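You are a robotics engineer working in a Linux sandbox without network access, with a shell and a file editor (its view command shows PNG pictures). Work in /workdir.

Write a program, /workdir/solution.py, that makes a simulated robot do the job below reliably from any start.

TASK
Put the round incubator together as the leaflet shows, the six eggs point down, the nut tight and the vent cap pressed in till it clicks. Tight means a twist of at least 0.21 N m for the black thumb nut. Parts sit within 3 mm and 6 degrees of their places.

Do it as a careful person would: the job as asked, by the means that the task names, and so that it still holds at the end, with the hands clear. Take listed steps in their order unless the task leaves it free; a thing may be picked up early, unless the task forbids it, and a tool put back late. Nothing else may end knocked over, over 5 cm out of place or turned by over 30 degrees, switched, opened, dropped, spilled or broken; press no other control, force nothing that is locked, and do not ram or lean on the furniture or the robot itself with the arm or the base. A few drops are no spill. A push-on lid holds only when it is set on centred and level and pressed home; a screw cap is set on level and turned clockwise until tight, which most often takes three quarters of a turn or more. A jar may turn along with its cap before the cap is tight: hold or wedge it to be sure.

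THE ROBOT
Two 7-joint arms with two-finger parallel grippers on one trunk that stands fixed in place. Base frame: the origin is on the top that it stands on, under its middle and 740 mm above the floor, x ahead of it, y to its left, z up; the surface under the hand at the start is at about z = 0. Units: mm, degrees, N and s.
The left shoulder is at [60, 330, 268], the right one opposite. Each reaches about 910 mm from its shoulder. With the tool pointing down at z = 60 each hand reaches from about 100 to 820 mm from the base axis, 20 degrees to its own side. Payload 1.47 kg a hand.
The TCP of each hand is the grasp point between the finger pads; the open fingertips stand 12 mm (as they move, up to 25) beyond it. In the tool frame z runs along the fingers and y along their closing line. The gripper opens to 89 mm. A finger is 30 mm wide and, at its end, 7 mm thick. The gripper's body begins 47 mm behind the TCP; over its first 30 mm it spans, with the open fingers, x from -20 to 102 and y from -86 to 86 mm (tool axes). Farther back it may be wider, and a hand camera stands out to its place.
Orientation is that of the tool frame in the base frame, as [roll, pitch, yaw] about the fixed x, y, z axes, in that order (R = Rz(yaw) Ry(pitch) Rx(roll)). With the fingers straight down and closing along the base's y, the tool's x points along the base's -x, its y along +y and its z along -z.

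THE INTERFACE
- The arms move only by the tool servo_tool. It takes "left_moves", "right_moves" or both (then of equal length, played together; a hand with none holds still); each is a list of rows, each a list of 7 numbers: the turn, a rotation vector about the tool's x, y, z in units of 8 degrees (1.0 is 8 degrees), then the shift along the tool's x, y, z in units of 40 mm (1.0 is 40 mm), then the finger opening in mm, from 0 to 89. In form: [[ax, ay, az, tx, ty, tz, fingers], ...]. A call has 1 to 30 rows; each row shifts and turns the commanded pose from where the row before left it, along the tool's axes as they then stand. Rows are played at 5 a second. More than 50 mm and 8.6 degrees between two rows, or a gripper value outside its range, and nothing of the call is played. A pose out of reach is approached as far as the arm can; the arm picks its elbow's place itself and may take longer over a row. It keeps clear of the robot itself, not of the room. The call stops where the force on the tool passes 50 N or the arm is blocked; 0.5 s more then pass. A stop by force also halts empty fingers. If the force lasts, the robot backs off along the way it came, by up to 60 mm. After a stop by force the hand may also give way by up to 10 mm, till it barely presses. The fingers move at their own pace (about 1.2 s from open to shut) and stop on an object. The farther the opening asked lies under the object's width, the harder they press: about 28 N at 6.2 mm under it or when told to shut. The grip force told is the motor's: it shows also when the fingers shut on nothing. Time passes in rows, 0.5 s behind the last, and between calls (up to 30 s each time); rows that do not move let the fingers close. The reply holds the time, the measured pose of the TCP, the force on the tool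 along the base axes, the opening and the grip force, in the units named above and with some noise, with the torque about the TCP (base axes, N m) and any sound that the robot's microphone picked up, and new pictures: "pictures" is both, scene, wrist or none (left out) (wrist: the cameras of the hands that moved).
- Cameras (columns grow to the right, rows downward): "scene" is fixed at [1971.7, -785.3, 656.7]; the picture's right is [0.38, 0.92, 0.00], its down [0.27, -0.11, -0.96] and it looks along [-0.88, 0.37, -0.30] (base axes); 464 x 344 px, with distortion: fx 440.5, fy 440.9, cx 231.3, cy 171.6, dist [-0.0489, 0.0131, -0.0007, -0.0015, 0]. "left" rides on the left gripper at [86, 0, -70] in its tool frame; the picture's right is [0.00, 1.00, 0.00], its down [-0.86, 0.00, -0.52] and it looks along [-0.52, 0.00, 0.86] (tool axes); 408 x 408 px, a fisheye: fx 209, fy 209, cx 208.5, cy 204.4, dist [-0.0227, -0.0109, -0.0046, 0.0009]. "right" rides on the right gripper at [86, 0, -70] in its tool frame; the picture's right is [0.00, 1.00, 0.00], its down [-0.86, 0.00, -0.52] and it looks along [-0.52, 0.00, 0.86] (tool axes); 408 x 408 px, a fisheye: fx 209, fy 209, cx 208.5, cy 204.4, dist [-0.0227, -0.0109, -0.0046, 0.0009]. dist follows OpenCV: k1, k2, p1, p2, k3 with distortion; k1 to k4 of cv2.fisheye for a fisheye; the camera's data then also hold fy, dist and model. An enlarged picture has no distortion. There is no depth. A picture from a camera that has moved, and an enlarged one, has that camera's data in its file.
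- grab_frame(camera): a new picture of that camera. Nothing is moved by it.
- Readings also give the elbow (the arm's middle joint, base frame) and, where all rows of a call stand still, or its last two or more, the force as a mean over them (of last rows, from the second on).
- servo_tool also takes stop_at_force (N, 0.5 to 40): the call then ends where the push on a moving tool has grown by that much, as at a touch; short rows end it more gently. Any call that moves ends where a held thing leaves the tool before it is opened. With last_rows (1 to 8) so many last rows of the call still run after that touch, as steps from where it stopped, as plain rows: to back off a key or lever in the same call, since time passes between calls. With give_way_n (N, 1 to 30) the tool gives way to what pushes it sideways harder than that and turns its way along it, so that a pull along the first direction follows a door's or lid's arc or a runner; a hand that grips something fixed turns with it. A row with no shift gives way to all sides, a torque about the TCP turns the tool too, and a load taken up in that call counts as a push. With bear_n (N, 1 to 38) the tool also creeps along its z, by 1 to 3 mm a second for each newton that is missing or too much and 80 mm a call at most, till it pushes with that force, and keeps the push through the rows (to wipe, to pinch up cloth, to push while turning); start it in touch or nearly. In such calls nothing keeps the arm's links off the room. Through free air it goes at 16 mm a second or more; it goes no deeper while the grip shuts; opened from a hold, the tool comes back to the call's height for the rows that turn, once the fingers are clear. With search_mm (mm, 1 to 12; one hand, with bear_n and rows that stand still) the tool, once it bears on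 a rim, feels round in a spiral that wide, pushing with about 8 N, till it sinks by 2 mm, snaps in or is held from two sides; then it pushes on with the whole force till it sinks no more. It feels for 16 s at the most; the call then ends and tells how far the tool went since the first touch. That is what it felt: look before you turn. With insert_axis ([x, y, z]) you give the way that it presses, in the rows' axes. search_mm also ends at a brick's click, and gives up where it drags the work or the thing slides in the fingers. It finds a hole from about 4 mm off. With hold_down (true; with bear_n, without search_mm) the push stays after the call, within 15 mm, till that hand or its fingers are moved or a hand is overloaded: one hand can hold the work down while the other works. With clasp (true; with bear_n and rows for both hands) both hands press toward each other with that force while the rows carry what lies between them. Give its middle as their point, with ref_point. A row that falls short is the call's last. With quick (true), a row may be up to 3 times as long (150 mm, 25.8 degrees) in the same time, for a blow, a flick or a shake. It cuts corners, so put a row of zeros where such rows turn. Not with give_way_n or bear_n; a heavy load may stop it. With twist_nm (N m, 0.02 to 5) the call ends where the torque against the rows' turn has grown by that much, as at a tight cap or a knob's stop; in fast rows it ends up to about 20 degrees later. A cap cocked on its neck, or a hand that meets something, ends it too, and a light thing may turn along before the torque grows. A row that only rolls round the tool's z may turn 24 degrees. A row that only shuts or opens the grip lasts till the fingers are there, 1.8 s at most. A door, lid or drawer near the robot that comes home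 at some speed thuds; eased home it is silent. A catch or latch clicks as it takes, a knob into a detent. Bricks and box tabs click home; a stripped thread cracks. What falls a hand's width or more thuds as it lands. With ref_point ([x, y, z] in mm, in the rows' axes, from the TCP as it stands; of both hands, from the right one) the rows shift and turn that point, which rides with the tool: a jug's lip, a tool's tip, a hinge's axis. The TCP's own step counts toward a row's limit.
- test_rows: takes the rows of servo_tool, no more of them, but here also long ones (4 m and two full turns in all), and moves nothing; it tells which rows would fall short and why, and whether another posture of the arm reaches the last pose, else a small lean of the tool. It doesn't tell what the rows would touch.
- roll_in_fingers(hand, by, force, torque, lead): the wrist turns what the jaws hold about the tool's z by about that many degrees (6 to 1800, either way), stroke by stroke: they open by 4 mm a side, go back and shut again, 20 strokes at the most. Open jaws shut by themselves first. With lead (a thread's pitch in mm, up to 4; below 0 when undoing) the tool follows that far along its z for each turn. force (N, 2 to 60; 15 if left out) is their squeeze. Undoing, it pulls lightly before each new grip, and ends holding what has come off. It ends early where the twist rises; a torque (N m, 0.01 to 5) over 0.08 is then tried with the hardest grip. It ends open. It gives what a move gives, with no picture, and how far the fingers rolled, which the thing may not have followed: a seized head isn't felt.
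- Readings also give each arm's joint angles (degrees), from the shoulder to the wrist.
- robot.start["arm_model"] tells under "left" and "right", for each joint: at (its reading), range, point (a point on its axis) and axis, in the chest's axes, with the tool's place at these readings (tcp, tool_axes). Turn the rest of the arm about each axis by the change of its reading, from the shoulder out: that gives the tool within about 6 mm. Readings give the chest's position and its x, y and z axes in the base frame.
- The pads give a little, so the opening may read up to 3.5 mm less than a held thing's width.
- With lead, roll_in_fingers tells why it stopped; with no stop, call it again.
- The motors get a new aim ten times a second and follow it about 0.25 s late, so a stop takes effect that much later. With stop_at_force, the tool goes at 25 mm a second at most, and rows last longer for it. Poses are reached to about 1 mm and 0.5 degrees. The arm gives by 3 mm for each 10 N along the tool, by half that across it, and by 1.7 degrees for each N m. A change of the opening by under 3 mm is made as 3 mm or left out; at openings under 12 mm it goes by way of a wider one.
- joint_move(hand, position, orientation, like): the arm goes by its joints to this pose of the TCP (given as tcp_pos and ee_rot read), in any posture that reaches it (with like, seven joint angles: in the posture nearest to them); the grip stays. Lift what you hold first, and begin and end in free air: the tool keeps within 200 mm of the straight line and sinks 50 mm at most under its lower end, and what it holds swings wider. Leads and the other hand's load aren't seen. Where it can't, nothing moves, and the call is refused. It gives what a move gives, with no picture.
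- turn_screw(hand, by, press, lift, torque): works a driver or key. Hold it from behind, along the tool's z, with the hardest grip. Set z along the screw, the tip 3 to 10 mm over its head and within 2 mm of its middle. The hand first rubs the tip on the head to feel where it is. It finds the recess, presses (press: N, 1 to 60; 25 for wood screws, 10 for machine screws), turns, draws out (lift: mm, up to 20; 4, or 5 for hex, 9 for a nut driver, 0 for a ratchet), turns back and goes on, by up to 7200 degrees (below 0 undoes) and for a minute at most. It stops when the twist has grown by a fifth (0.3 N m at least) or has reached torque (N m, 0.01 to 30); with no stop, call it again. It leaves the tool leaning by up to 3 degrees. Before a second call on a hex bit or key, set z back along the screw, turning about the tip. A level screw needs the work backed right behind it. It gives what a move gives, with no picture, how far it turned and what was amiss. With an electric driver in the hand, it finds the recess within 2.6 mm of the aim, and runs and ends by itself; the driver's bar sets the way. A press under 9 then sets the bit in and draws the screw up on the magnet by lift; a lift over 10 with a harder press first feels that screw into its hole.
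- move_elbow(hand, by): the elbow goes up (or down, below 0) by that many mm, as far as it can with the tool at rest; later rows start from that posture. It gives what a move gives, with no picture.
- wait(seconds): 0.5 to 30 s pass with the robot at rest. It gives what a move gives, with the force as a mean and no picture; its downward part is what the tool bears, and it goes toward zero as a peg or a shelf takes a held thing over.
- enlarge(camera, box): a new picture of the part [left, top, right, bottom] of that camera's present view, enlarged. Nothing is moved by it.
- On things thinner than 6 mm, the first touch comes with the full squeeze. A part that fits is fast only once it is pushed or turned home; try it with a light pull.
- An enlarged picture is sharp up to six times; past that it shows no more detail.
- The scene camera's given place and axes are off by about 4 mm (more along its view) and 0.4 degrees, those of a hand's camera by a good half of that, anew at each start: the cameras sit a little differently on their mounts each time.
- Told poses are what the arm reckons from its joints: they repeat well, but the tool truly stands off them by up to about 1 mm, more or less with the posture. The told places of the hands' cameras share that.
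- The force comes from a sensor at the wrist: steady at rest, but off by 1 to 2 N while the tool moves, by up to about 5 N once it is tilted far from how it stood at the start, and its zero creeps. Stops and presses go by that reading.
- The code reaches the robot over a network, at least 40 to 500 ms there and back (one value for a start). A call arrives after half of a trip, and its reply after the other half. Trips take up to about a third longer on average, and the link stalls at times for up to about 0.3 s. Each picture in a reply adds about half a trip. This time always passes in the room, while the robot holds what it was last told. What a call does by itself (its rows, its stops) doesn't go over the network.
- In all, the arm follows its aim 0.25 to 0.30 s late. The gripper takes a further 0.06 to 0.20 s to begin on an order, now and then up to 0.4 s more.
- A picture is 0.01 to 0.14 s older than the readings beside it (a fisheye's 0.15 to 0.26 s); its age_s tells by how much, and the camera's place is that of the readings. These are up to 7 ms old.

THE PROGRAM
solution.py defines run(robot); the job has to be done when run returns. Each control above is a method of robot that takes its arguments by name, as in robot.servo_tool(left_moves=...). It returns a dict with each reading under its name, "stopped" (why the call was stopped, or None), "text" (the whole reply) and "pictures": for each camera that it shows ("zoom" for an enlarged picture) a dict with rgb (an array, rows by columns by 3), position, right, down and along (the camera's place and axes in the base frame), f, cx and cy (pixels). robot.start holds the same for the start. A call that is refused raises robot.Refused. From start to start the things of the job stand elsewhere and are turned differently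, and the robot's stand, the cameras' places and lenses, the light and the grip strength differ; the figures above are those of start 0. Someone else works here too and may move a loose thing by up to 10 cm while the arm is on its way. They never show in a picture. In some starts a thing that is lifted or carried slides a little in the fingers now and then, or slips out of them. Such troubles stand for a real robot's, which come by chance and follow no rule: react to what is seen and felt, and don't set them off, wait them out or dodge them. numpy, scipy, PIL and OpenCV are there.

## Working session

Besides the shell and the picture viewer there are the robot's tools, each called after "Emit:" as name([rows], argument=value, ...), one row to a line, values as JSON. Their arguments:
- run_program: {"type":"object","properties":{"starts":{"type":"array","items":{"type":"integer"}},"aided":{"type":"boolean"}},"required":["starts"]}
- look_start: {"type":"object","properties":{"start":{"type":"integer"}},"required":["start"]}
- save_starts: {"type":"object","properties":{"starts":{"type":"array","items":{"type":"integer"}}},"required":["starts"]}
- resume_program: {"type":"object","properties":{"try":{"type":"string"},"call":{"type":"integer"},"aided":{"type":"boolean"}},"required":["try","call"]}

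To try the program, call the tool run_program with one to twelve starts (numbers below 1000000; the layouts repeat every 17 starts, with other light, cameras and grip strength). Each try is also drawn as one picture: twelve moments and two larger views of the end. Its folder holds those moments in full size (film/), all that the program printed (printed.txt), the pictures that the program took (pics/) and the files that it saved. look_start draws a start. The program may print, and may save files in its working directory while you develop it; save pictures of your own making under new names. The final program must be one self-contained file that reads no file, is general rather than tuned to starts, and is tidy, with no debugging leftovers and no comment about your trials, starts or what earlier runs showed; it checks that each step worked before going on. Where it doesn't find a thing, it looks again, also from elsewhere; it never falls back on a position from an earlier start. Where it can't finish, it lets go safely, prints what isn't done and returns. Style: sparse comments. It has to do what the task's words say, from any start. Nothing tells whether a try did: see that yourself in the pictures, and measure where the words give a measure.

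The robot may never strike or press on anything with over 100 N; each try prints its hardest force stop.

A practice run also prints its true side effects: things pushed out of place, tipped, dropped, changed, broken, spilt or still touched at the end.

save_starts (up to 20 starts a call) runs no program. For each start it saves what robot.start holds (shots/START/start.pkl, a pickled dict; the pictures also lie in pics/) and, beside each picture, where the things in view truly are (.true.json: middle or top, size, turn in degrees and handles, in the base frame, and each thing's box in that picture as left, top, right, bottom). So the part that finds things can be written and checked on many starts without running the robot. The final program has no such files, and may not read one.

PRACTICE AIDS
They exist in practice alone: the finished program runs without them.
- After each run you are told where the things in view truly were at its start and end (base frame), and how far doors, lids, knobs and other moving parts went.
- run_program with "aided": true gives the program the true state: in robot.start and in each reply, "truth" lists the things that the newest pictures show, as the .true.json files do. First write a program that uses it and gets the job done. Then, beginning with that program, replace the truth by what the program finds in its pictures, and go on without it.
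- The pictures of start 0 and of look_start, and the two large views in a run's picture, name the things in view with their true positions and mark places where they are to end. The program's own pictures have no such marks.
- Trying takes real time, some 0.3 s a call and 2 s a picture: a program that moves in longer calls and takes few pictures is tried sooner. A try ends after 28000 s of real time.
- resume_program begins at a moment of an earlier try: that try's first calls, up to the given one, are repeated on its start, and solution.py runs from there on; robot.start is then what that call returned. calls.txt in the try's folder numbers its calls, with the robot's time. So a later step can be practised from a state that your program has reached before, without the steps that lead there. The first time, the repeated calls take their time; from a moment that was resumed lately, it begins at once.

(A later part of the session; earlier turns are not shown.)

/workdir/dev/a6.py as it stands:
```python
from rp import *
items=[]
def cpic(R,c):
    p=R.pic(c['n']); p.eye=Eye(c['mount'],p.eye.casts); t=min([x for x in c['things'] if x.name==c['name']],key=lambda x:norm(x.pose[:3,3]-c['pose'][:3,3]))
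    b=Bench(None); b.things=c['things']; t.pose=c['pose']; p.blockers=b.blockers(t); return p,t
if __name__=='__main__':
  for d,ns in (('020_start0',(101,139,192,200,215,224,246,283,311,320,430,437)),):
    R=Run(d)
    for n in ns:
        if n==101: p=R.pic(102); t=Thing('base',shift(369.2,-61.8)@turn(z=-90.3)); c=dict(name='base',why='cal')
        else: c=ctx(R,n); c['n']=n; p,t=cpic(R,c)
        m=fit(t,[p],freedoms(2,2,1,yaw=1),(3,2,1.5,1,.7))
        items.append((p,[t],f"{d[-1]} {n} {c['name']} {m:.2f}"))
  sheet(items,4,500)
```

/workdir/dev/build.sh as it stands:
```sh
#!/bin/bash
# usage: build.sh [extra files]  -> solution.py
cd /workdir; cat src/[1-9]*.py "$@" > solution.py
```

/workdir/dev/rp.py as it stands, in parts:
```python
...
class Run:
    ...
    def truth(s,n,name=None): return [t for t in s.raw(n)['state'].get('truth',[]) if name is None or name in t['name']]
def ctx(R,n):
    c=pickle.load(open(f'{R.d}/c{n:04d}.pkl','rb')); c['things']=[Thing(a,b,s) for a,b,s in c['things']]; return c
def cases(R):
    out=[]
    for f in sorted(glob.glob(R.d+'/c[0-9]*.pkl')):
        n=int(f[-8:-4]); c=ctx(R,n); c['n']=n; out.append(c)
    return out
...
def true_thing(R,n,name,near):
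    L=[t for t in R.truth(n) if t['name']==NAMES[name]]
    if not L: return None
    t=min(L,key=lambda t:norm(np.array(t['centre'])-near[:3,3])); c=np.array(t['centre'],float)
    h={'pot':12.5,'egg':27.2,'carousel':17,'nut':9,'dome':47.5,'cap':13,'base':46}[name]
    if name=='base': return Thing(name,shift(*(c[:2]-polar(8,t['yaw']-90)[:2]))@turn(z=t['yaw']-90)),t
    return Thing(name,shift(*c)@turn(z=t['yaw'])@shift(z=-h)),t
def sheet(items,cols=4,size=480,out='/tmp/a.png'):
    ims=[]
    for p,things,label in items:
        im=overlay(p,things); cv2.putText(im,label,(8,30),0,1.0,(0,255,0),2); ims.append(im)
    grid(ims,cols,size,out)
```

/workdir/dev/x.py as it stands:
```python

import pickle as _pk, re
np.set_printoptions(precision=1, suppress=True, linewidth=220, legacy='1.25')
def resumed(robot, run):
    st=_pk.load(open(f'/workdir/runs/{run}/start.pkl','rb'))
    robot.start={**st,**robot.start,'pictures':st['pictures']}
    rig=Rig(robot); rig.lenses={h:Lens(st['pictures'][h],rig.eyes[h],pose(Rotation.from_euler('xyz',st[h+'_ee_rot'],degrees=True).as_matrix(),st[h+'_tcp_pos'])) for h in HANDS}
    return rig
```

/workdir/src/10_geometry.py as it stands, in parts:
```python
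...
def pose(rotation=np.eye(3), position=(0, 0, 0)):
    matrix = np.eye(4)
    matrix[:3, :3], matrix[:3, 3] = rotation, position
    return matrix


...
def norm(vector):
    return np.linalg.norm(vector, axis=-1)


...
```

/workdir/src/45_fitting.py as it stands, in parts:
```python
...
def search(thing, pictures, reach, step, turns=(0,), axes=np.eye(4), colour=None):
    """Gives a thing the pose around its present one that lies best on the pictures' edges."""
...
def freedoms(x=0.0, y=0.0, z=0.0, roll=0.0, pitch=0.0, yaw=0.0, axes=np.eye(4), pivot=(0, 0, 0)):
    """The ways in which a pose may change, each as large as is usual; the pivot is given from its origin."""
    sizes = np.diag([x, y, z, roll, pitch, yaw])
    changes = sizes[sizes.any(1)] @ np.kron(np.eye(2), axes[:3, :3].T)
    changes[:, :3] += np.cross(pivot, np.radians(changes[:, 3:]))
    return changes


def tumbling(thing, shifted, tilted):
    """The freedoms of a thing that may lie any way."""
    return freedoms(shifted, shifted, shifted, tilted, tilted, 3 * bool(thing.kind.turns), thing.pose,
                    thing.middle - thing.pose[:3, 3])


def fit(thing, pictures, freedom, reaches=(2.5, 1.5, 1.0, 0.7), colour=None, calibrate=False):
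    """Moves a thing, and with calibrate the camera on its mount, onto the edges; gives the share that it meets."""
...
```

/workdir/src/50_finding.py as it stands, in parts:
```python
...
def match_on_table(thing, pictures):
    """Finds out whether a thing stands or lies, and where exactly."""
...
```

```bash
cd /workdir; python - <<'E'
import re,glob,numpy as np
for f in sorted(glob.glob('runs/0[234]*/log.txt')):
    name=''
    for l in open(f):
        if 'PLAN' in l: name=l.split()[3]
        m=re.search(r'hold \[([^\]]*)\] \[([^\]]*)\]',l)
        if m:
            v=np.array(m[2].split(),float)
            if np.linalg.norm(v[:3])>2.8 or np.linalg.norm(v[3:])>4 : print(f[5:-8],name,m[1],v)
E
cd dev; cat > a7.py <<'E'
from a6 import *
R=Run('041_start12'); items=[]
for n in (372,381,389,398,406,414):
    c=ctx(R,n); c['n']=n; p,t=cpic(R,c)
    m=match_on_table(t,[p]); items.append((p,[t],f"{n} {m:.2f}"))
    print(t.middle,t.pose[:3,2],[x for x in R.truth(n,'egg') if x['tilt']>50])
sheet(items,3,560)
E
python a7.py
```

```text
023_start0 egg 0.65 0.72 [-3.26  0.85 -0.07  0.    7.1  -0.  ]
023_start0 egg 0.48 0.66 [ 2.5  -0.05 -4.02  0.   -0.16  0.  ]
023_start0 egg 0.6  0.68 [-2.63  0.16 -1.42  0.    4.61  0.  ]
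023_start5 carousel 0.88 [ 0.05  0.03  3.17  0.   -0.16  0.18]
023_start5 egg 0.62 0.7  [-2.72 -0.37  2.31  0.    1.12 -0.  ]
023_start7 egg 0.2  0.47 [ -7.56   0.87 -14.19   0.    11.32  -0.  ]
023_start7 egg 0.31 0.5  [-7.43  0.32  9.87 -0.   13.78 -0.  ]
023_start7 egg 0.37 0.66 [ -7.48   0.28   5.25   0.   -15.97   0.  ]
029_start0 carousel 0.27 0.9  [ 0.14  0.49  4.6   0.   -0.13  0.1 ]
029_start2 carousel 0.26 0.89 [-3.72 -0.5   5.01  0.   -0.32  0.06]
029_start7 carousel 0.24 0.86 [-2.34 -0.11  0.78  0.02 -8.53  0.29]
029_start7 carousel 0.43 0.86 [-2.3  -0.07 -0.86  0.04 -5.98  0.5 ]
029_start7 carousel 0.42 0.85 [-1.92  0.54 -0.92  0.01 -6.37  0.13]
029_start7 carousel 0.3 0.9 [ 2.02 -0.18  0.42 -0.    7.53  0.07]
031_start10 dome 0.18 0.83 [ 0.09  0.71  6.85 -0.   -0.    0.  ]
031_start11 dome 0.31 0.84 [-6.38 -0.69  7.18  0.   -0.06 -0.  ]
031_start12 pot 0.29 0.94 [ 6.75  0.8  11.12  0.    0.29 -0.  ]
041_start15 carousel 0.22 0.91 [-0.42  1.32  6.32  0.   -0.03 -0.19]
041_start16 cap 0.36 0.47 [-13.89  -0.79  20.69  -0.    13.89   0.  ]
041_start16 cap 0.46 0.59 [-17.69  -0.27 -12.65  -0.    19.1   -0.  ]
[301.07 266.03  21.11] [-0.99 -0.11  0.1 ] [{'name': 'hatching egg', 'centre': [301.0, 267.0, 21.0], 'size': [42.0, 42.0, 55.0], 'yaw': 97.0, 'tilt': 84, 'foot_top_z': [-8.0, 49.0]}]
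[299.14 267.72  21.11] [-0.99 -0.06  0.1 ] [{'name': 'hatching egg', 'centre': [301.0, 267.0, 21.0], 'size': [42.0, 42.0, 55.0], 'yaw': 97.0, 'tilt': 84, 'foot_top_z': [-8.0, 49.0]}]
[298.49 267.9   21.11] [-0.99 -0.03  0.1 ] [{'name': 'hatching egg', 'centre': [301.0, 267.0, 21.0], 'size': [42.0, 42.0, 55.0], 'yaw': 97.0, 'tilt': 84, 'foot_top_z': [-8.0, 49.0]}]
[301.64 266.28  21.11] [-0.99 -0.05  0.1 ] [{'name': 'hatching egg', 'centre': [301.0, 267.0, 21.0], 'size': [42.0, 42.0, 55.0], 'yaw': 97.0, 'tilt': 84, 'foot_top_z': [-8.0, 49.0]}]
[302.3  266.37  21.11] [-0.99 -0.05  0.1 ] [{'name': 'hatching egg', 'centre': [301.0, 267.0, 21.0], 'size': [42.0, 42.0, 55.0], 'yaw': 97.0, 'tilt': 84, 'foot_top_z': [-8.0, 49.0]}]
[302.27 266.13  21.11] [-0.99 -0.12  0.1 ] [{'name': 'hatching egg', 'centre': [301.0, 267.0, 21.0], 'size': [42.0, 42.0, 55.0], 'yaw': 97.0, 'tilt': 84, 'foot_top_z': [-8.0, 49.0]}]
```

View /tmp/a.png

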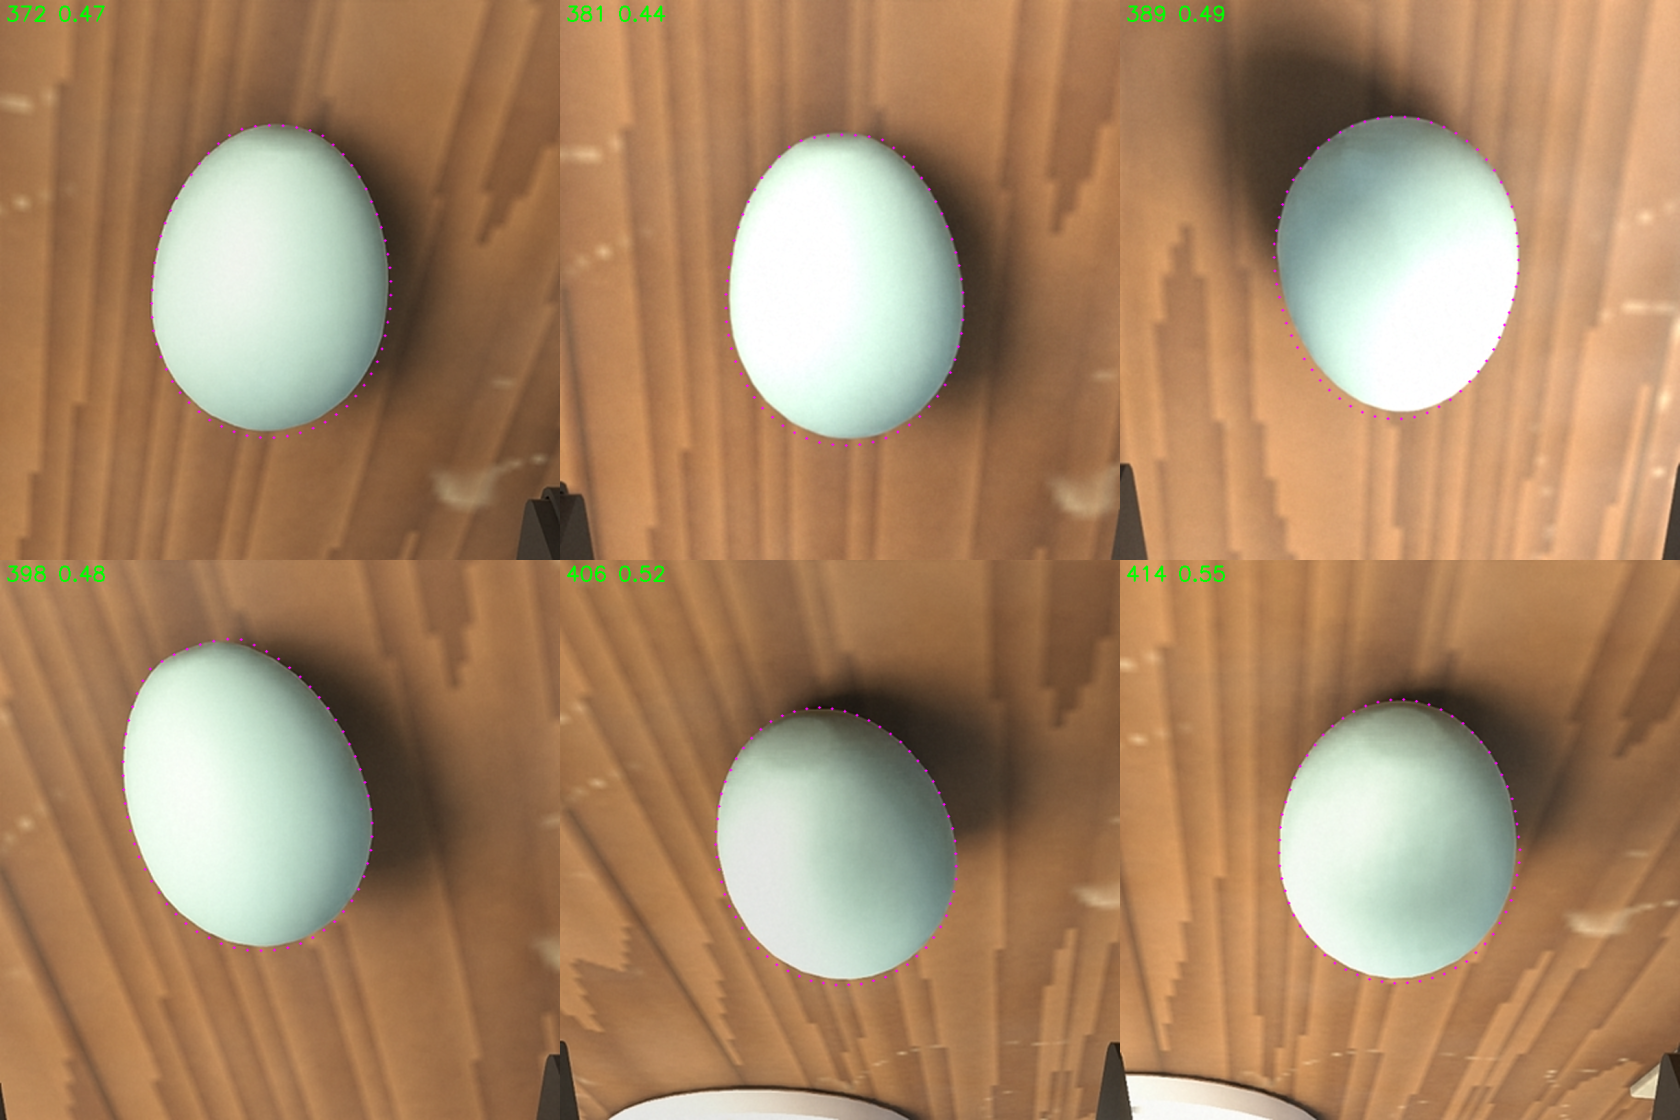

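```bash
cd /workdir/dev; grep calibrate ../runs/041_start12/log.txt; cat > a7.py <<'E'
from a6 import *
from scipy.optimize import least_squares
R=Run('041_start12'); items=[]
for n in (372,381,389,398,406,414):
    c=ctx(R,n); c['n']=n; p,t=cpic(R,c)
    m=match_on_table(t,[p]); m2=fit(t,[p],freedoms(2,2,3,yaw=20,pivot=t.middle-t.pose[:3,3]),(3,2,1.5,1,.7,.7)); a=t.middle; m3=fit(t,[p],tumbling(t,3,8),(3,2,1.5,1,.7,.7))
    print(n,round(m,2),round(m2,2),a,round(m3,2),t.middle,t.pose[:3,2])
for c in cases(R):
    if c['name']=='egg' and c['n']<368 and 'locate' in c['why']:
        p,t=cpic(R,c); match_on_table(t,[p]); m=fit(t,[p],freedoms(2,2,3),(3,2,1.5,1,.7,.7)); print(c['n'],round(m,2),t.middle,true_thing(R,c['n'],'egg',t.pose)[1]['centre'])
E
python a7.py
```

```text
  66.0 #54 calibrate right 0.68 [ 0.03 -0.66 -1.32 -0.12 -0.07  0.02] [477.9  46.2  -1.6] tilt 0.0 yaw 90.1
  86.3 #69 calibrate left 0.72 [ 0.28  1.66 -1.04 -0.01  0.12 -0.1 ] [479.9  44.4  -1.3] tilt 0.0 yaw 89.8
372 0.47 0.88 [300.08 266.02  18.2 ] 0.95 [300.43 266.09  19.11] [-1.   -0.09  0.02]
381 0.44 0.87 [298.36 267.45  17.86] 0.95 [298.52 267.44  18.62] [-1.   -0.09  0.01]
389 0.49 0.89 [299.44 268.4   18.04] 0.92 [299.2  268.39  18.5 ] [-0.99 -0.1   0.14]
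398 0.48 0.89 [300.97 266.47  18.65] 0.92 [301.08 266.37  19.35] [-1.   -0.07  0.02]
406 0.52 0.91 [300.07 266.6   18.98] 0.94 [300.53 266.52  19.3 ] [-0.99 -0.08  0.08]
414 0.55 0.93 [300.21 266.11  19.2 ] 0.97 [300.77 266.18  19.59] [-0.99 -0.09  0.08]
261 0.94 [ 498.64 -135.71   25.74] [500.0, -136.0, 27.0]
283 0.94 [468.51 218.2   25.33] [469.0, 219.0, 27.0]
305 0.94 [ 414.92 -131.35   25.69] [417.0, -132.0, 27.0]
327 0.93 [393.67 225.56  25.47] [394.0, 226.0, 27.0]
348 0.91 [150.11  67.59  29.51] [150.0, 68.0, 31.0]
351 0.94 [150.    67.48  29.25] [150.0, 68.0, 31.0]
```

```bash
cd /workdir; for s in 8 14; do grep -E -B1 'test ' runs/041_start$s/log.txt | grep -v '^--' | sed -E 's/row 1, [0-9, ]*//' | cut -c1-220; echo; done; grep -B7 -A3 '!!' runs/041_start3/log.txt | cut -c1-200; grep -B8 -A8 'base is not' runs/041_start14/log.txt | cut -c1-200
```

```text
 279.3 #159 PLAN nut right [ 70.6 197.3   0. ] tilt 0.0 yaw 0.0 lean 12 heading -30 -> [401.9  22.   82. ] tilt 0.0 yaw 70.0 final
 295.1 #162     test right hand would fall short: (row 1: the arm would meet the other arm; short by 139.0 mm and 0.0 degrees; another posture of the arm reaches the last pose)
 295.1 #162 PLAN nut right [ 70.6 197.3   0. ] tilt 0.0 yaw 0.0 lean 12 heading -150 -> [401.9  22.   82. ] tilt 0.0 yaw -155.0 final
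 310.9 #164     test right hand would fall short: (row 1: the arm would meet the other arm; short by 205.0 mm and 0.0 degrees; another posture of the arm reach
 310.9 #164 PLAN nut right [ 70.6 197.3   0. ] tilt 0.0 yaw 0.0 lean 24 heading 30 -> [401.9  22.   82. ] tilt 0.0 yaw 10.0 final
 341.8 #166     test right hand would fall short: (row 1: the arm would meet the other arm; short by 108.0 mm and 0.0 degrees; another posture of the arm reaches the last pose)
 341.8 #166 PLAN nut right [ 70.6 197.3   0. ] tilt 0.0 yaw 0.0 lean 24 heading -210 -> [401.9  22.   82. ] tilt 0.0 yaw -95.0 final
 355.6 #168     test right hand would fall short: (row 1: the arm would meet the other arm; short by 140.0 mm and 0.0 degrees; another posture of the arm reaches the last pose)
 355.6 #168 PLAN nut right [ 70.6 197.3   0. ] tilt 0.0 yaw 0.0 lean 12 heading -60 -> [401.9  22.   82. ] tilt 0.0 yaw 100.0 final
 363.4 #170     test right hand would fall short: (row 1: the arm would meet the other arm; short by 132.0 mm and 0.0 degrees; another posture of the arm reaches the last pose)
 363.4 #170 PLAN nut right [ 70.6 197.3   0. ] tilt 0.0 yaw 0.0 lean 12 heading -135 -> [401.9  22.   82. ] tilt 0.0 yaw -170.0 final
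 381.3 #172     test right hand would fall short: (row 1: the arm would meet the other arm; short by 147.0 mm and 0.0 degrees; another posture of the arm reaches the last pose)

 851.9 #381 PLAN egg right [ 40.5 210.2   0. ] tilt 0.0 yaw 0.0 lean 24 heading -150 -> [ 462.2 -111.4   46. ] tilt 0.0 yaw -83.1 final
 863.7 #385     test right hand would fall short: row 2 (row 2: the arm would meet the robot's body; short by 7.0 mm and 0.0 degrees; another posture of the arm reaches the last pose)
 863.7 #385 PLAN egg right [ 40.5 210.2   0. ] tilt 0.0 yaw 0.0 lean 24 heading -45 -> [ 462.2 -111.4   46. ] tilt 0.0 yaw 66.9 final
 872.2 #387     test right hand would fall short: (row 1: the arm would meet the other arm; short by 172.0 mm and 0.0 degrees; another posture of the arm reaches the last pose)
 872.2 #387 PLAN egg right [ 40.5 210.2   0. ] tilt 0.0 yaw 0.0 lean 24 heading -105 -> [ 462.2 -111.4   46. ] tilt 0.0 yaw -8.1 final
 881.8 #389     test right hand would fall short: row 6, 7, 8, 9, 10, 11, 12, 13, 14, 15, 16, 17, 18, 19, 20, 21, 22, 23, 24, 25, 26, 27 (row 6: the arm would meet the other arm; short by 16.0 mm and 11.0 degrees; anothe

 169.6 #111   measure pot [0.96 0.96] [430.7  97.   13.5] tilt 0.5 yaw -59.9 moved [-0.23  0.31  0.  ]
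 169.6 #111 PLAN pot left [823.7  29.1   0. ] tilt 0.0 yaw 0.0 lean 24 heading -15 -> [386.4  18.9  13.5] tilt 0.0 yaw 30.1 final
 178.8 #116   examine pot 0.98 [826.1  28.3   0. ] tilt 0.0 yaw 0.0 moved [ 2.43 -0.8   0.  ]
 184.1 #119   measure pot [0.97 0.97] [826.   28.7   0. ] tilt 0.0 yaw 0.0 moved [-0.14  0.34  0.  ]
 186.6 #120   take True 40.2 16.5
 189.5 #122       truth water pot [776.0, -28.0, 13.0] tilt 0 yaw -91.0
 189.5 #122       truth black thumb nut [784.0, -74.0, 9.0] tilt 0 yaw 170.0
 189.5 #122 !! mount the left hand did not get through: out of reach
 189.5 #122   ONWARD [620. 180.   0.] tilt 0.0 yaw 0.0 relay
 194.7 #123       truth water pot [617.0, 178.0, 42.0] tilt 1 yaw -90.0
 195.8 #124       truth water pot [620.0, 179.0, 47.0] tilt 1 yaw -90.0
 310.0 #168     servo_tool {'stop_at_force': 4.5} stopped: stopped in row 6 (right hand): touch heard: None
 310.0 #168       truth egg carousel [427.0, -65.0, 79.0] tilt 2 yaw -175.0
 311.8 #169     servo_tool {'stop_at_force': 4.5} stopped: stopped in row 5 (right hand): touch heard: None
 311.8 #169   lower [-2.98 -0.18 22.08] [-1.3  0.4 -0.9]
 313.5 #170       truth egg carousel [434.0, -63.0, 117.0] tilt 2 yaw -175.0
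 313.5 #171   hold [0.89] [ 0.77 -0.29  0.16 -0.    1.97 -0.11] width 29.6
 313.5 #172   measure FAILED base [0.22 0.  ]
 313.5 #173   find_base False [429.5 -63.8   0. ] tilt 0.0 yaw -84.8
 313.5 #173 !! mount the base is not where it was expected
 313.5 #173   ONWARD [580. 140.   0.] tilt 0.0 yaw 15.0 relay
 324.6 #174       truth egg carousel [580.0, 139.0, 65.0] tilt 0 yaw -165.0
 324.6 #175   hold [0.9] [-0.36  0.23 -0.06 -0.    0.01 -0.  ] width 29.6
 329.4 #177       truth egg carousel [581.0, 139.0, 21.0] tilt 0 yaw -165.0
 335.2 #181     servo_tool {'stop_at_force': 4.5} stopped: stopped in row 4 (right hand): touch heard: None
 335.2 #181       truth egg carousel [581.0, 139.0, 17.0] tilt 0 yaw -165.0
 335.2 #181   lower [ 0.17 -0.47  0.01] [-0.4  0.2  0.9]
 338.0 #184   measure carousel [0.94 0.94] [580.3 139.9   0. ] tilt 0.0 yaw 14.8 moved [0.09 0.33 0.  ]
```

```bash
cd /workdir; awk '/PLAN pot/{n++} n>=2' runs/041_start16/log.txt | awk '/PLAN carousel/{exit} 1' | cut -c1-170 | grep -v 'touch heard' | head -90; awk '/PLAN cap/{n++} n>=1' runs/041_start16/log.txt | cut -c1-170 | head -50
```

```text
 126.4 #92 PLAN pot left [120.9 197.3   0. ] tilt 0.0 yaw 0.0 lean 24 heading -60 -> [ 298.4 -225.8   13.5] tilt 0.0 yaw 105.2 final
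 139.5 #98   examine pot 0.97 [121.1 197.6   0. ] tilt 0.0 yaw 0.0 moved [0.24 0.28 0.  ]
 143.4 #101   measure pot [0.88 0.88] [121.4 197.5   0. ] tilt 0.0 yaw 0.0 moved [ 0.34 -0.09  0.  ]
 145.5 #102   take True 41.7 17.4
 152.1 #103       truth water pot [284.0, -210.0, 73.0] tilt 0 yaw 64.0
 153.1 #104       truth water pot [297.0, -226.0, 55.0] tilt 0 yaw 69.0
 153.1 #105   hold [0.94] [ 0.39  0.63 -0.17 -0.    0.04 -0.  ] width 41.7
 153.1 #106   measure base [0.34 0.64] [ 337. -187.    0.] tilt 0.0 yaw -135.1 moved [1.95 1.85 0.  ]
 154.4 #107       truth water pot [299.0, -224.0, 55.0] tilt 0 yaw 69.0
 156.0 #108       truth water pot [299.0, -224.0, 38.0] tilt 0 yaw 69.0
 160.3 #112       truth water pot [298.0, -225.0, 34.0] tilt 0 yaw 69.0
 162.1 #113   lower [ 2.04  0.81 11.49] [ 0.  -0.9  0.3]
 163.3 #115   hold [0.89] [ 0.11  0.18 -0.05  0.    0.01  0.  ] width 41.7
 163.3 #116   measure base [0.63 0.63] [ 337.6 -186.7    0. ] tilt 0.0 yaw -135.1 moved [0.56 0.31 0.  ]
 172.2 #123   lower [ 1.51  0.47 11.71] [-0.1  0.   0.7]
 173.3 #125   hold [0.93] [-0.1  -0.3   0.04  0.    0.01  0.  ] width 41.7
 173.3 #126   measure base [0.63 0.63] [ 337.4 -186.9    0. ] tilt 0.0 yaw -135.0 moved [-0.21 -0.16  0.  ]
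 184.4 #134       truth water pot [301.0, -222.0, 38.0] tilt 1 yaw 69.0
 184.4 #134   lower [ 1.77  1.84 12.12] [ 0.4 -0.9  0.3]
 185.7 #136   hold [0.95] [-0.29  0.34  0.13 -0.   -0.1  -0.  ] width 41.7
 185.7 #137   measure base [0.66 0.66] [ 338.1 -185.7    0. ] tilt 0.0 yaw -135.0 moved [0.71 1.16 0.  ]
 195.9 #144   lower [ 3.    1.07 11.07] [-0.5 -0.2  0.9]
 197.9 #146   hold [0.95] [ 0.18  0.49 -0.08  0.   -0.11  0.  ] width 41.7
 197.9 #147   measure base [0.64 0.64] [ 338.3 -186.3   -0. ] tilt 0.0 yaw -134.9 moved [ 0.21 -0.6  -0.  ]
 206.9 #154       truth round incubator base [332.0, -191.0, 46.0] tilt 0 yaw -45.0
 206.9 #154   lower [ 1.86  0.66 11.38] [-0.5 -2.   0.2]
 206.9 #154 !! mount the pot did not go in
 206.9 #154   ONWARD [ 200. -100.    0.] tilt 0.0 yaw 105.0 relay
 211.7 #155       truth water pot [198.0, -99.0, 40.0] tilt 0 yaw 69.0
 211.7 #156   hold [0.82] [-0.02 -0.62  0.01 -0.   -0.08 -0.  ] width 41.7
 214.7 #158       truth water pot [199.0, -100.0, 17.0] tilt 0 yaw 69.0
 219.3 #162       truth water pot [198.0, -100.0, 13.0] tilt 0 yaw 69.0
 219.3 #162   lower [-0.3   0.6  -0.01] [ 0.2 -0.6  0.4]
 221.6 #165   measure pot [0.96 0.96] [199.2 -99.9   0. ] tilt 0.2 yaw 105.0 moved [-0.51 -0.46  0.  ]
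 221.6 #165 PLAN pot right [199.7 -99.4   0. ] tilt 0.0 yaw 105.0 lean 0 heading 60 -> [ 388.5 -199.7   13.5] tilt 0.0 yaw 45.1 final
 233.1 #171   examine pot 0.95 [ 197.7 -101.2    0. ] tilt 0.0 yaw 105.0 moved [-2.04 -1.84  0.  ]
 237.2 #174   measure pot [0.4  0.94] [ 197.6 -101.3   -0. ] tilt 0.0 yaw 105.0 moved [-0.09 -0.08 -0.  ]
 239.1 #175   take True 41.7 17.2
 243.0 #176       truth water pot [389.0, -199.0, 64.0] tilt 0 yaw 9.0
 243.0 #177   hold [0.98] [ 0.02  0.97  0.01 -0.   -0.22  0.  ] width 41.7
 243.0 #178   measure base [0.32 0.53] [ 334.7 -187.9   -0. ] tilt 0.0 yaw -135.9 moved [-3.55 -1.56 -0.  ]
 244.4 #179       truth water pot [385.0, -201.0, 64.0] tilt 0 yaw 8.0
 246.4 #180       truth water pot [386.0, -202.0, 38.0] tilt 0 yaw 7.0
 251.0 #184       truth water pot [386.0, -200.0, 29.0] tilt 0 yaw 8.0
 251.0 #184   lower [0.46 0.99 2.88] [ 1.7  1.2 -0.5]
 253.4 #187   measure pot [0.96 0.96] [ 385.1 -201.7   13.5] tilt 0.8 yaw 44.1 moved [-0.06 -0.58  0.  ]
 253.4 #187 PLAN pot right [ 156.6 -256.2    0. ] tilt 0.0 yaw 0.0 lean 36 heading 75 -> [ 200. -100.    0.] tilt 0.0 yaw 45.0 relay
 264.5 #193   examine pot 0.97 [ 155.3 -253.     0. ] tilt 0.0 yaw 0.0 moved [-1.25  3.17  0.  ]
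 268.4 #196   measure pot [0.8  0.77] [ 155.7 -254.1   -0. ] tilt 0.0 yaw 0.0 moved [ 0.34 -1.1  -0.  ]
 270.0 #197   take True 40.8 17.2
 273.2 #198       truth water pot [200.0, -101.0, 39.0] tilt 0 yaw 12.0
 273.2 #199   hold [0.84] [-0.43 -0.87  0.31  0.    0.46  0.  ] width 40.8
 278.0 #203       truth water pot [200.0, -97.0, 18.0] tilt 1 yaw 13.0
 280.3 #205       truth water pot [200.0, -98.0, 13.0] tilt 0 yaw 12.0
 280.3 #205   lower [ 0.03  0.06 -0.05] [-0.2 -0.5  0.4]
 282.6 #208   measure pot [0.98 0.98] [198.7 -98.6   0. ] tilt 0.4 yaw 45.0 moved [-1.34  1.36  0.  ]
 282.6 #208 PLAN pot right [200.  -99.9   0. ] tilt 0.0 yaw 45.0 lean 0 heading 75 -> [ 297.4 -224.    13.5] tilt 0.0 yaw -0.9 final
 286.7 #211   examine pot 0.96 [199.7 -99.9   0. ] tilt 0.0 yaw 45.0 moved [-0.29  0.02  0.  ]
 290.8 #214   measure pot [0.95 0.95] [199.6 -99.5   0. ] tilt 0.0 yaw 45.0 moved [-0.13  0.41  0.  ]
 292.9 #215   take True 42.0 17.4
 295.9 #216       truth water pot [298.0, -224.0, 58.0] tilt 1 yaw -34.0
 295.9 #217   hold [0.68 0.98] [ 0.48  0.84 -2.54  0.   -0.67 -0.  ] width 42.0
 295.9 #218   measure FAILED base [0.41 0.37]
 295.9 #219   find_base True [ 334.  -183.6    0. ] tilt 0.0 yaw -14.5
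 295.9 #219 !! mount the base is not where it was expected
 295.9 #219   ONWARD [380. -20.   0.] tilt 0.0 yaw 15.0 relay
 303.0 #220       truth water pot [380.0, -18.0, 38.0] tilt 0 yaw -18.0
 303.0 #221   hold [0.98] [-0.54 -0.24 -0.   -0.    0.01  0.  ] width 42.0
 305.9 #223       truth water pot [381.0, -18.0, 15.0] tilt 1 yaw -18.0
 310.1 #227   lower [0.38 0.08 2.34] [-0.6 -0.3  0.5]
 312.4 #230   measure pot [0.49 0.97] [379.2 -20.6   0. ] tilt 0.4 yaw 15.0 moved [-1.16 -0.66  0.  ]
 318.7 #234   find_base True [ 336.4 -182.4    0. ] tilt 0.0 yaw -136.5
 335.2 #249   find_again base [ 336.3 -187.2    0. ] tilt 0.0 yaw -135.0
 335.2 #249 PLAN pot left [380.4 -19.9   0. ] tilt 0.0 yaw 15.0 lean 0 heading -45 -> [ 299.5 -224.    13.5] tilt 0.0 yaw -60.0 final
 348.6 #255   examine pot 0.97 [381.4 -19.2   0. ] tilt 0.0 yaw 15.0 moved [0.97 0.71 0.  ]
 352.6 #258   measure pot [0.94 0.94] [381.1 -18.7  -0. ] tilt 0.0 yaw 15.0 moved [-0.26  0.5  -0.  ]
 354.6 #259   take True 42.0 17.7
 359.4 #260       truth water pot [300.0, -222.0, 60.0] tilt 0 yaw -93.0
 359.4 #261   hold [0.98] [-0.93 -1.34 -0.   -0.    0.03 -0.  ] width 42.0
 359.4 #262   measure base [0.68 0.68] [ 338.4 -186.     0. ] tilt 0.0 yaw -135.2 moved [2.1  1.23 0.  ]
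 367.3 #268       truth water pot [300.0, -222.0, 27.0] tilt 0 yaw -93.0
 367.3 #268   lower [-0.44 -0.48  0.49] [ 0.9 -0.8  0.9]
 369.9 #271   measure pot [0.97 0.97] [ 300.9 -222.6   13.5] tilt 0.1 yaw -60.2 moved [-0.16  0.58  0.  ]
 824.0 #483 PLAN cap right [  32.5 -176.2    0. ] tilt 0.0 yaw 0.0 lean 24 heading -225 -> [ 336.4 -187.3  135. ] tilt 0.0 yaw 0.2 final
 832.2 #488   examine cap 0.8 [  33.5 -176.8    0. ] tilt 0.0 yaw 0.0 moved [ 1.05 -0.58  0.  ]
 836.3 #491   measure cap [0.66 0.51] [  33.9 -176.7   -0. ] tilt 0.0 yaw 0.0 moved [ 0.38  0.09 -0.  ]
 838.4 #492   take True 39.6 17.4
 843.8 #493       truth vent cap [337.0, -185.0, 176.0] tilt 0 yaw -62.0
 843.8 #494   hold [0.36 0.47] [-13.89  -0.79  20.69  -0.    13.89   0.  ] width 39.6
 843.8 #495   measure dome [0.86 0.86] [ 337.1 -185.4   48. ] tilt 0.0 yaw 0.2 moved [-0.07  1.13  0.  ]
 843.8 #495   ONWARD [ 337.1 -185.4  135. ] tilt 0.0 yaw 0.2 final
 846.1 #496       truth vent cap [321.0, -168.0, 184.0] tilt 14 yaw -62.0
 846.1 #497   hold [0.46 0.59] [-17.69  -0.27 -12.65  -0.    19.1   -0.  ] width 39.6
 846.1 #498   measure dome [0.82 0.82] [ 336.9 -185.2   48. ] tilt 0.0 yaw 0.2 moved [-0.18  0.18  0.  ]
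 846.1 #498 !! plan_onward no way onward with the cap was found
 846.1 #498 !! plan_onward no way onward with the cap was found
 848.7 #499     servo_tool {'stop_at_force': 3} stopped: stopped in row 8 (right hand): touch heard: None
 848.7 #499       truth vent cap [321.0, -168.0, 156.0] tilt 13 yaw -62.0
 849.9 #500       truth vent cap [327.0, -118.0, 143.0] tilt 90 yaw 59.0
 852.4 #501     wait {'seconds': 2} stopped: None heard: thud
 852.4 #501       truth vent cap [390.0, 80.0, 13.0] tilt 0 yaw 65.0
 873.1 #518   find_on_base cap False [ 337.8 -186.8  156.7] tilt 19.3 yaw 2.1
 873.1 #519   find_on_table cap False [ 337.8 -186.8  156.7] tilt 19.3 yaw 2.1
 910.8 #558 stock [('base', [337.0, -185.0], 0), ('carousel', [337.0, -185.0], 0), ('dome', [337.0, -185.0], 0), ('pot', [323.0, -135.0], 0), ('pot', [300.0, -222.0], 0),
 910.8 #558   find_again cap [ 337.8 -186.8  156.7] tilt 19.3 yaw 2.1
 910.8 #558 PLAN cap left [391.   79.6   0. ] tilt 0.0 yaw 0.0 lean 0 heading -135 -> [ 336.9 -185.2  135. ] tilt 0.0 yaw 75.2 final
 921.1 #563   examine cap 0.92 [391.   79.3   0. ] tilt 0.0 yaw 0.0 moved [-0.02 -0.3   0.  ]
 925.3 #566   measure cap [0.79 0.79] [390.9  79.5  -0. ] tilt 0.0 yaw 0.0 moved [-0.1   0.26 -0.  ]
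 927.3 #567   take True 39.9 17.5
 932.5 #568       truth vent cap [337.0, -187.0, 174.0] tilt 0 yaw 140.0
 932.5 #569   hold [0.83] [ 1.57 -1.3  -0.   -0.   -0.01  0.  ] width 39.9
 932.5 #570   measure dome [0.2  0.77] [ 339.8 -184.6   48. ] tilt 0.0 yaw 0.2 moved [2.91 0.67 0.  ]
 935.1 #572       truth vent cap [339.0, -185.0, 160.0] tilt 0 yaw 140.0
 940.0 #576     servo_tool {'stop_at_force': 4.5} stopped: stopped in row 7 (left hand): touch heard: None
 940.0 #576       truth vent cap [339.0, -184.0, 147.0] tilt 0 yaw 140.0
 940.0 #576   lower [ 0.11  0.21 -0.58] [ 0.8 -1.4  0.4]
 942.3 #579   measure cap [0.95 0.95] [ 339.8 -184.9  135. ] tilt 0.3 yaw 75.2 moved [-0.14 -0.49  0.  ]
 951.1 #585   measure cap [0.93 0.93] [ 337.6 -185.2  135. ] tilt 0.0 yaw 75.2 moved [-2.26 -0.87  0.  ]
 956.1 #589     servo_tool {'stop_at_force': 4} stopped: stopped in row 7 (right hand): touch heard: None
 957.3 #590       truth hatching egg [379.0, -226.0, 73.0] tilt 0 yaw 49.0
 963.2 #595     servo_tool {} stopped: None heard: snap
 964.4 #596       truth vent cap [336.0, -186.0, 146.0] tilt 0 yaw 140.0
 964.4 #596   pressed
 967.6 #598 END real 1440
```

```bash
cd /workdir; grep calibrate runs/041_start16/log.txt runs/041_start14/log.txt; sed -n 119,125p runs/041_start3/calls.txt; grep -A4 '#122 ' runs/041_start3/log.txt | cut -c1-200| tail -5; cd dev; cat > a7.py <<'E'
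from a6 import *
R=Run('041_start16'); items=[]
for n in (106,178,218,491,494,497):
    c=ctx(R,n); c['n']=n; p,t=cpic(R,c)
    tt=true_thing(R,n,c['name'],t.pose)[0]; m=fit(tt,[p],freedoms(2,2,.8,yaw=1 if c['name']=='base' else 0))
    items.append((p,[tt],f"{n} {m:.2f}")); print(n,m,tt.pose[:3,3],true_thing(R,n,c['name'],t.pose)[0].pose[:3,3],t.pose[:3,3])
sheet(items,3,600)
E
python a7.py
```

```text
runs/041_start16/log.txt:  65.3 #56 calibrate right 0.38 [ 3.26  0.71 -4.6   0.2   0.05  0.  ] [ 335.  -188.7    2.6] tilt 0.0 yaw -134.9
runs/041_start16/log.txt:  84.7 #71 calibrate left 0.38 [ 2.    1.18 -6.66  0.21 -0.13 -0.17] [ 337.1 -187.6   -0.4] tilt 0.0 yaw -135.1
runs/041_start14/log.txt:  82.7 #54 calibrate right 0.79 [-0.69  0.23  0.3   0.03  0.   -0.  ] [432.  -61.8  -0.6] tilt 0.0 yaw -84.8
runs/041_start14/log.txt: 107.5 #69 calibrate left 0.79 [ 2.64  1.16 -2.24  0.2  -0.4  -0.07] [433.  -63.2  -0.6] tilt 0.0 yaw -84.8
119 184.2 s enlarge
120 186.6 s servo_tool
121 187.5 s servo_tool
122 189.5 s servo_tool
123 194.7 s servo_tool
124 195.8 s servo_tool
125 196.0 s enlarge
 189.5 #122   ONWARD [620. 180.   0.] tilt 0.0 yaw 0.0 relay
 194.7 #123       truth water pot [617.0, 178.0, 42.0] tilt 1 yaw -90.0
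 195.8 #124       truth water pot [620.0, 179.0, 47.0] tilt 1 yaw -90.0
 195.8 #125   hold [0.68 0.49] [-0.55  0.65 -0.24 -0.    0.22  0.  ] width 40.2
 199.2 #127       truth water pot [621.0, 180.0, 24.0] tilt 1 yaw -90.0
106 0.6415535244667013 [ 337.   -187.01   -0.25] [ 335.66 -187.34    0.  ] [ 335.06 -188.86    0.  ]
178 0.35517759790523445 [ 338.57 -184.53   -0.1 ] [ 337.66 -185.34    0.  ] [ 338.27 -186.3     0.  ]
218 0.4179522699037867 [ 336.2  -186.09   -1.84] [ 336.66 -185.34    0.  ] [ 334.72 -187.86    0.  ]
491 0.6768482475566794 [  33.84 -176.7     2.01] [  35. -176.    0.] [  33.54 -176.81    0.  ]
494 0.3498644793431745 [ 339.17 -184.97  162.71] [ 337. -185.  163.] [ 336.72 -185.43  162.6 ]
497 0.33891769385003434 [ 322.02 -169.03  171.09] [ 321. -168.  171.] [ 336.99 -185.42  163.05]
```

View /tmp/a.png

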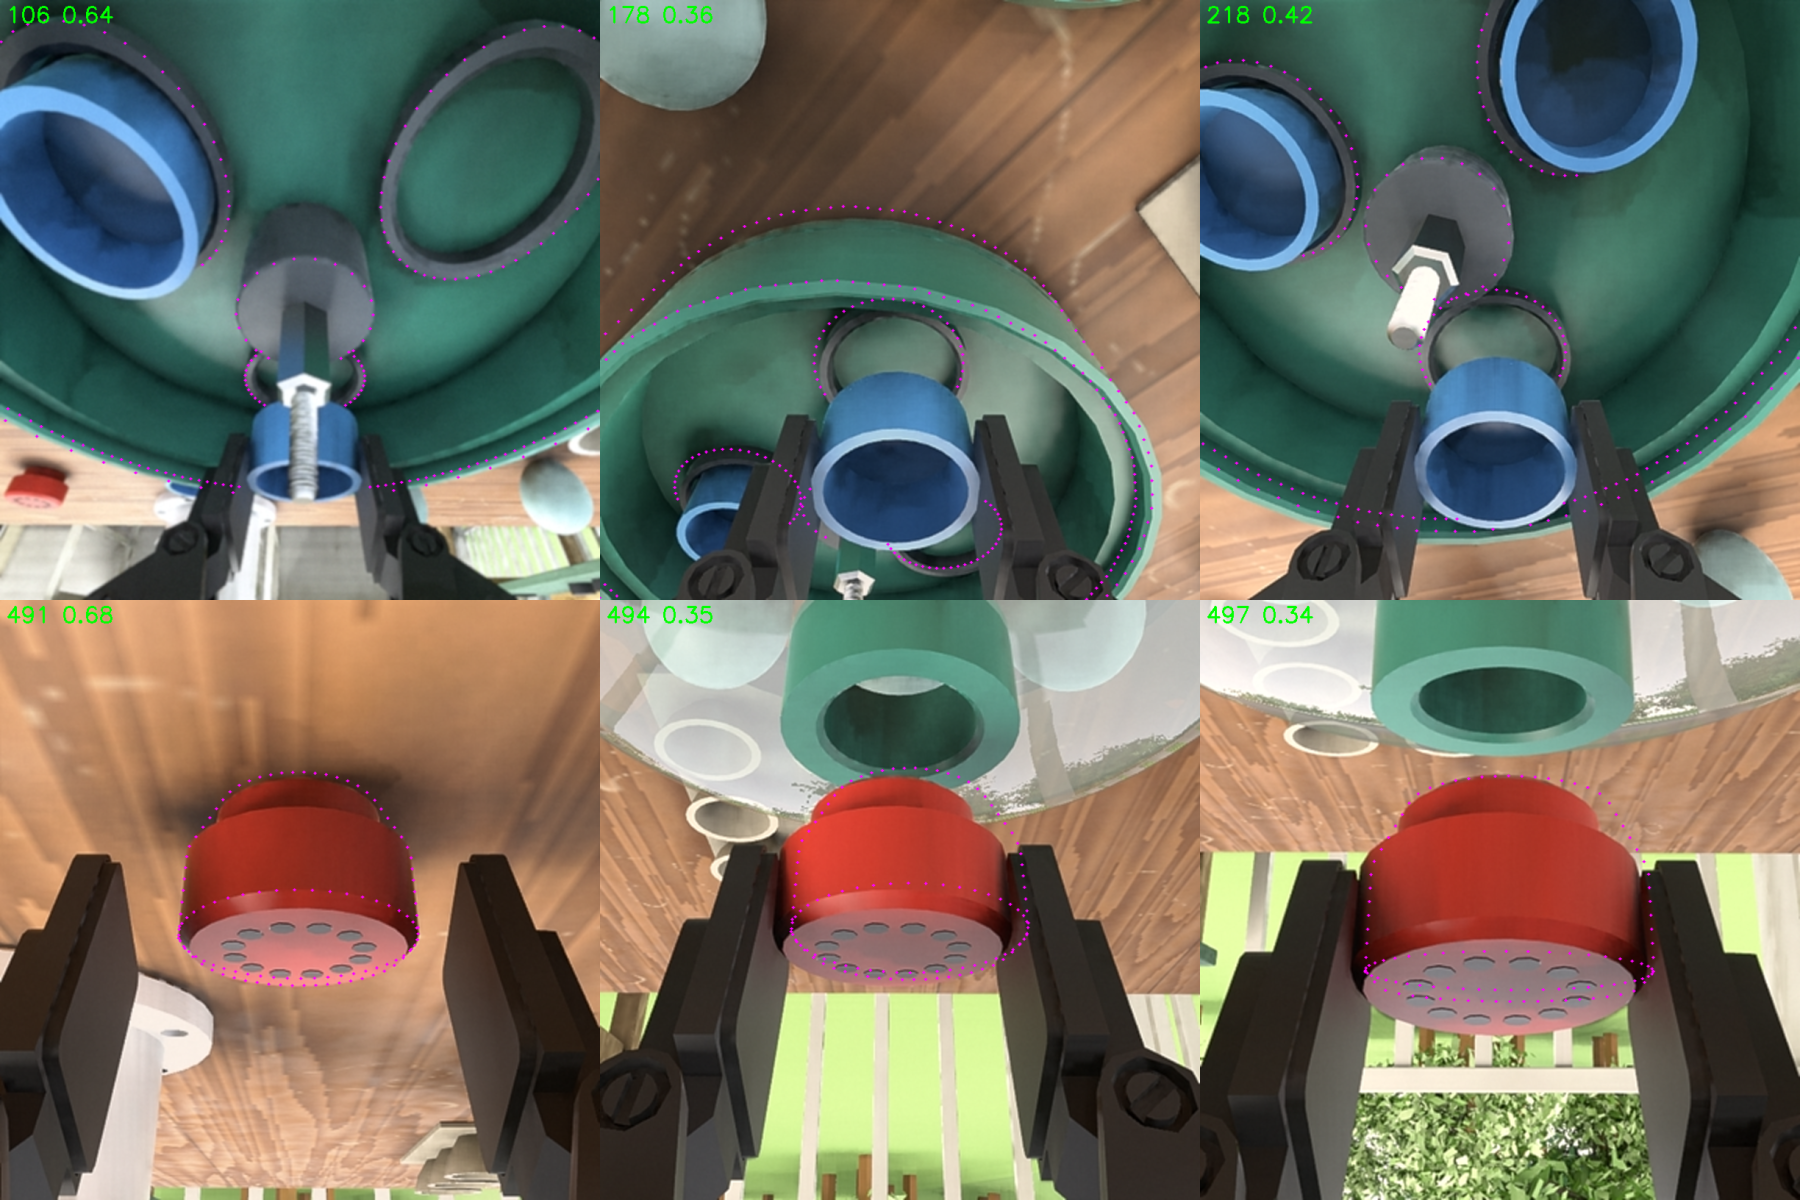

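```bash
cd /workdir/dev; cat h2.py; grep -h calibrate ../runs/031_start16/log.txt ../runs/041_*/log.txt | cut -c1-150
```

```text
import os
from rp import *
import ast
def sets(R):
    st=re.search(r"stock \[\('base', \[([-\d.]+), ([-\d.]+)\]",R.log)
    nums=[n for n in R.nums[12:24]]
    for h in HANDS:
        ns=[n for n in nums if R.raw(n)['hand']==h]
        if len(ns)>=4: yield h,ns
def truebase(R):
    t=[t for n in R.nums[:14] for t in R.truth(n,'base')][0]; c=np.array(t['centre'],float)
    return shift(*(c[:2]-polar(8,t['yaw']-90)[:2]))@turn(z=t['yaw']-90)
loose=freedoms(4,4,0.4,yaw=3)
def A(t,P):
    fit(t,P,loose,(10,7,5,3,2),'teal',calibrate=True); return fit(t,P,loose,(1.5,1,.7,.7),calibrate=True)
def B(t,P):
    fit(t,P,loose,(10,7,5),'teal',calibrate=True); return fit(t,P,loose,(4,3,2,1.5,1,.7,.7),calibrate=True)
def C(t,P):
    fit(t,P,loose,(10,7,5,3,2),'teal',calibrate=True); return fit(t,P,loose,(3,2.5,2,1.5,1.5,1,.7,.7),calibrate=True)
def D(t,P):
    return fit(t,P,loose,(8,6,5,4,3,2.5,2,1.5,1,.7,.7),calibrate=True)
if __name__=='__main__':
  rng=np.random.default_rng(0)
  for d in sorted(glob.glob('/workdir/runs/029*')+glob.glob('/workdir/runs/031*')):
    if not os.path.exists(d+'/log.txt'): continue
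    R=Run(d); T=truebase(R)
    for h,ns in sets(R):
        P=[R.pic(n) for n in ns]; off=np.r_[rng.normal(0,2.5,2),0,0,0,rng.normal(0,1)]; out=[]
        for f in (A,B,C,D):
            R.eyes[h].mount=np.zeros(6); t=Thing('base',nudged(T,off)); m=f(t,P)
            out.append(f"{m:.2f} {R.eyes[h].mount[:3].round(1)} {(t.pose-T)[:2,3].round(1)}".ljust(36))
        print(d[-10:],h[0],len(P),*out,flush=True)
  62.1 #54 !! calibrate the base is not where it was seen
 122.5 #106 calibrate right 0.75 [ 2.87  0.64 -1.88  0.13  0.1   0.03] [ 335.  -188.9   -0.2] tilt 0.0 yaw -135.0
 140.3 #121 calibrate left 0.69 [ 1.55  2.38 -6.52  0.39 -0.06 -0.  ] [ 337.3 -187.6   -0.6] tilt 0.0 yaw -135.2
  66.0 #54 calibrate right 0.68 [ 0.03 -0.66 -1.32 -0.12 -0.07  0.02] [477.9  46.2  -1.6] tilt 0.0 yaw 90.1
  86.3 #69 calibrate left 0.72 [ 0.28  1.66 -1.04 -0.01  0.12 -0.1 ] [479.9  44.4  -1.3] tilt 0.0 yaw 89.8
  82.7 #54 calibrate right 0.79 [-0.69  0.23  0.3   0.03  0.   -0.  ] [432.  -61.8  -0.6] tilt 0.0 yaw -84.8
 107.5 #69 calibrate left 0.79 [ 2.64  1.16 -2.24  0.2  -0.4  -0.07] [433.  -63.2  -0.6] tilt 0.0 yaw -84.8
  84.5 #56 calibrate right 0.77 [ 1.71 -1.02 -0.56  0.13  0.01 -0.  ] [465.3 212.1   0.9] tilt 0.0 yaw -89.1
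 109.1 #71 calibrate left 0.81 [-0.21  0.71 -1.49  0.03  0.08 -0.04] [465.8 210.6  -0.5] tilt 0.0 yaw -89.1
  65.3 #56 calibrate right 0.38 [ 3.26  0.71 -4.6   0.2   0.05  0.  ] [ 335.  -188.7    2.6] tilt 0.0 yaw -134.9
  84.7 #71 calibrate left 0.38 [ 2.    1.18 -6.66  0.21 -0.13 -0.17] [ 337.1 -187.6   -0.4] tilt 0.0 yaw -135.1
  72.1 #54 calibrate right 0.74 [-0.84  1.67  0.97 -0.05 -0.12 -0.01] [430.1  45.7   1.3] tilt 0.0 yaw 90.0
  93.9 #69 calibrate left 0.78 [-0.41  0.05 -1.48 -0.01 -0.12 -0.02] [431.6  44.7   0.7] tilt 0.0 yaw 90.1
  84.8 #54 calibrate right 0.77 [ 0.55  2.19  0.63  0.02  0.08 -0.06] [480.7  45.7   1.2] tilt 0.0 yaw 90.0
 109.9 #69 calibrate left 0.8 [-1.24 -2.55 -1.92  0.13 -0.04  0.04] [478.9  45.5   1.4] tilt 0.0 yaw 89.8
  79.0 #54 calibrate right 0.8 [-0.7  -1.38  0.96  0.02  0.19  0.01] [401.6  21.3   1.5] tilt 0.0 yaw -4.6
 102.6 #69 calibrate left 0.79 [-2.39  1.06 -0.57  0.01 -0.06 -0.08] [402.2  19.4   1.6] tilt 0.0 yaw -4.4
```

```bash
cd /workdir; cat > dev/e17.py <<'E'

def run(robot):
    rig=resumed(robot,'041_start3'); rig.opening['left']=36
    print(robot.start['text'][:700]); print(robot.start['stopped'])
E
dev/build.sh dev/x.py dev/e17.py
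```

```text
(no output)
```

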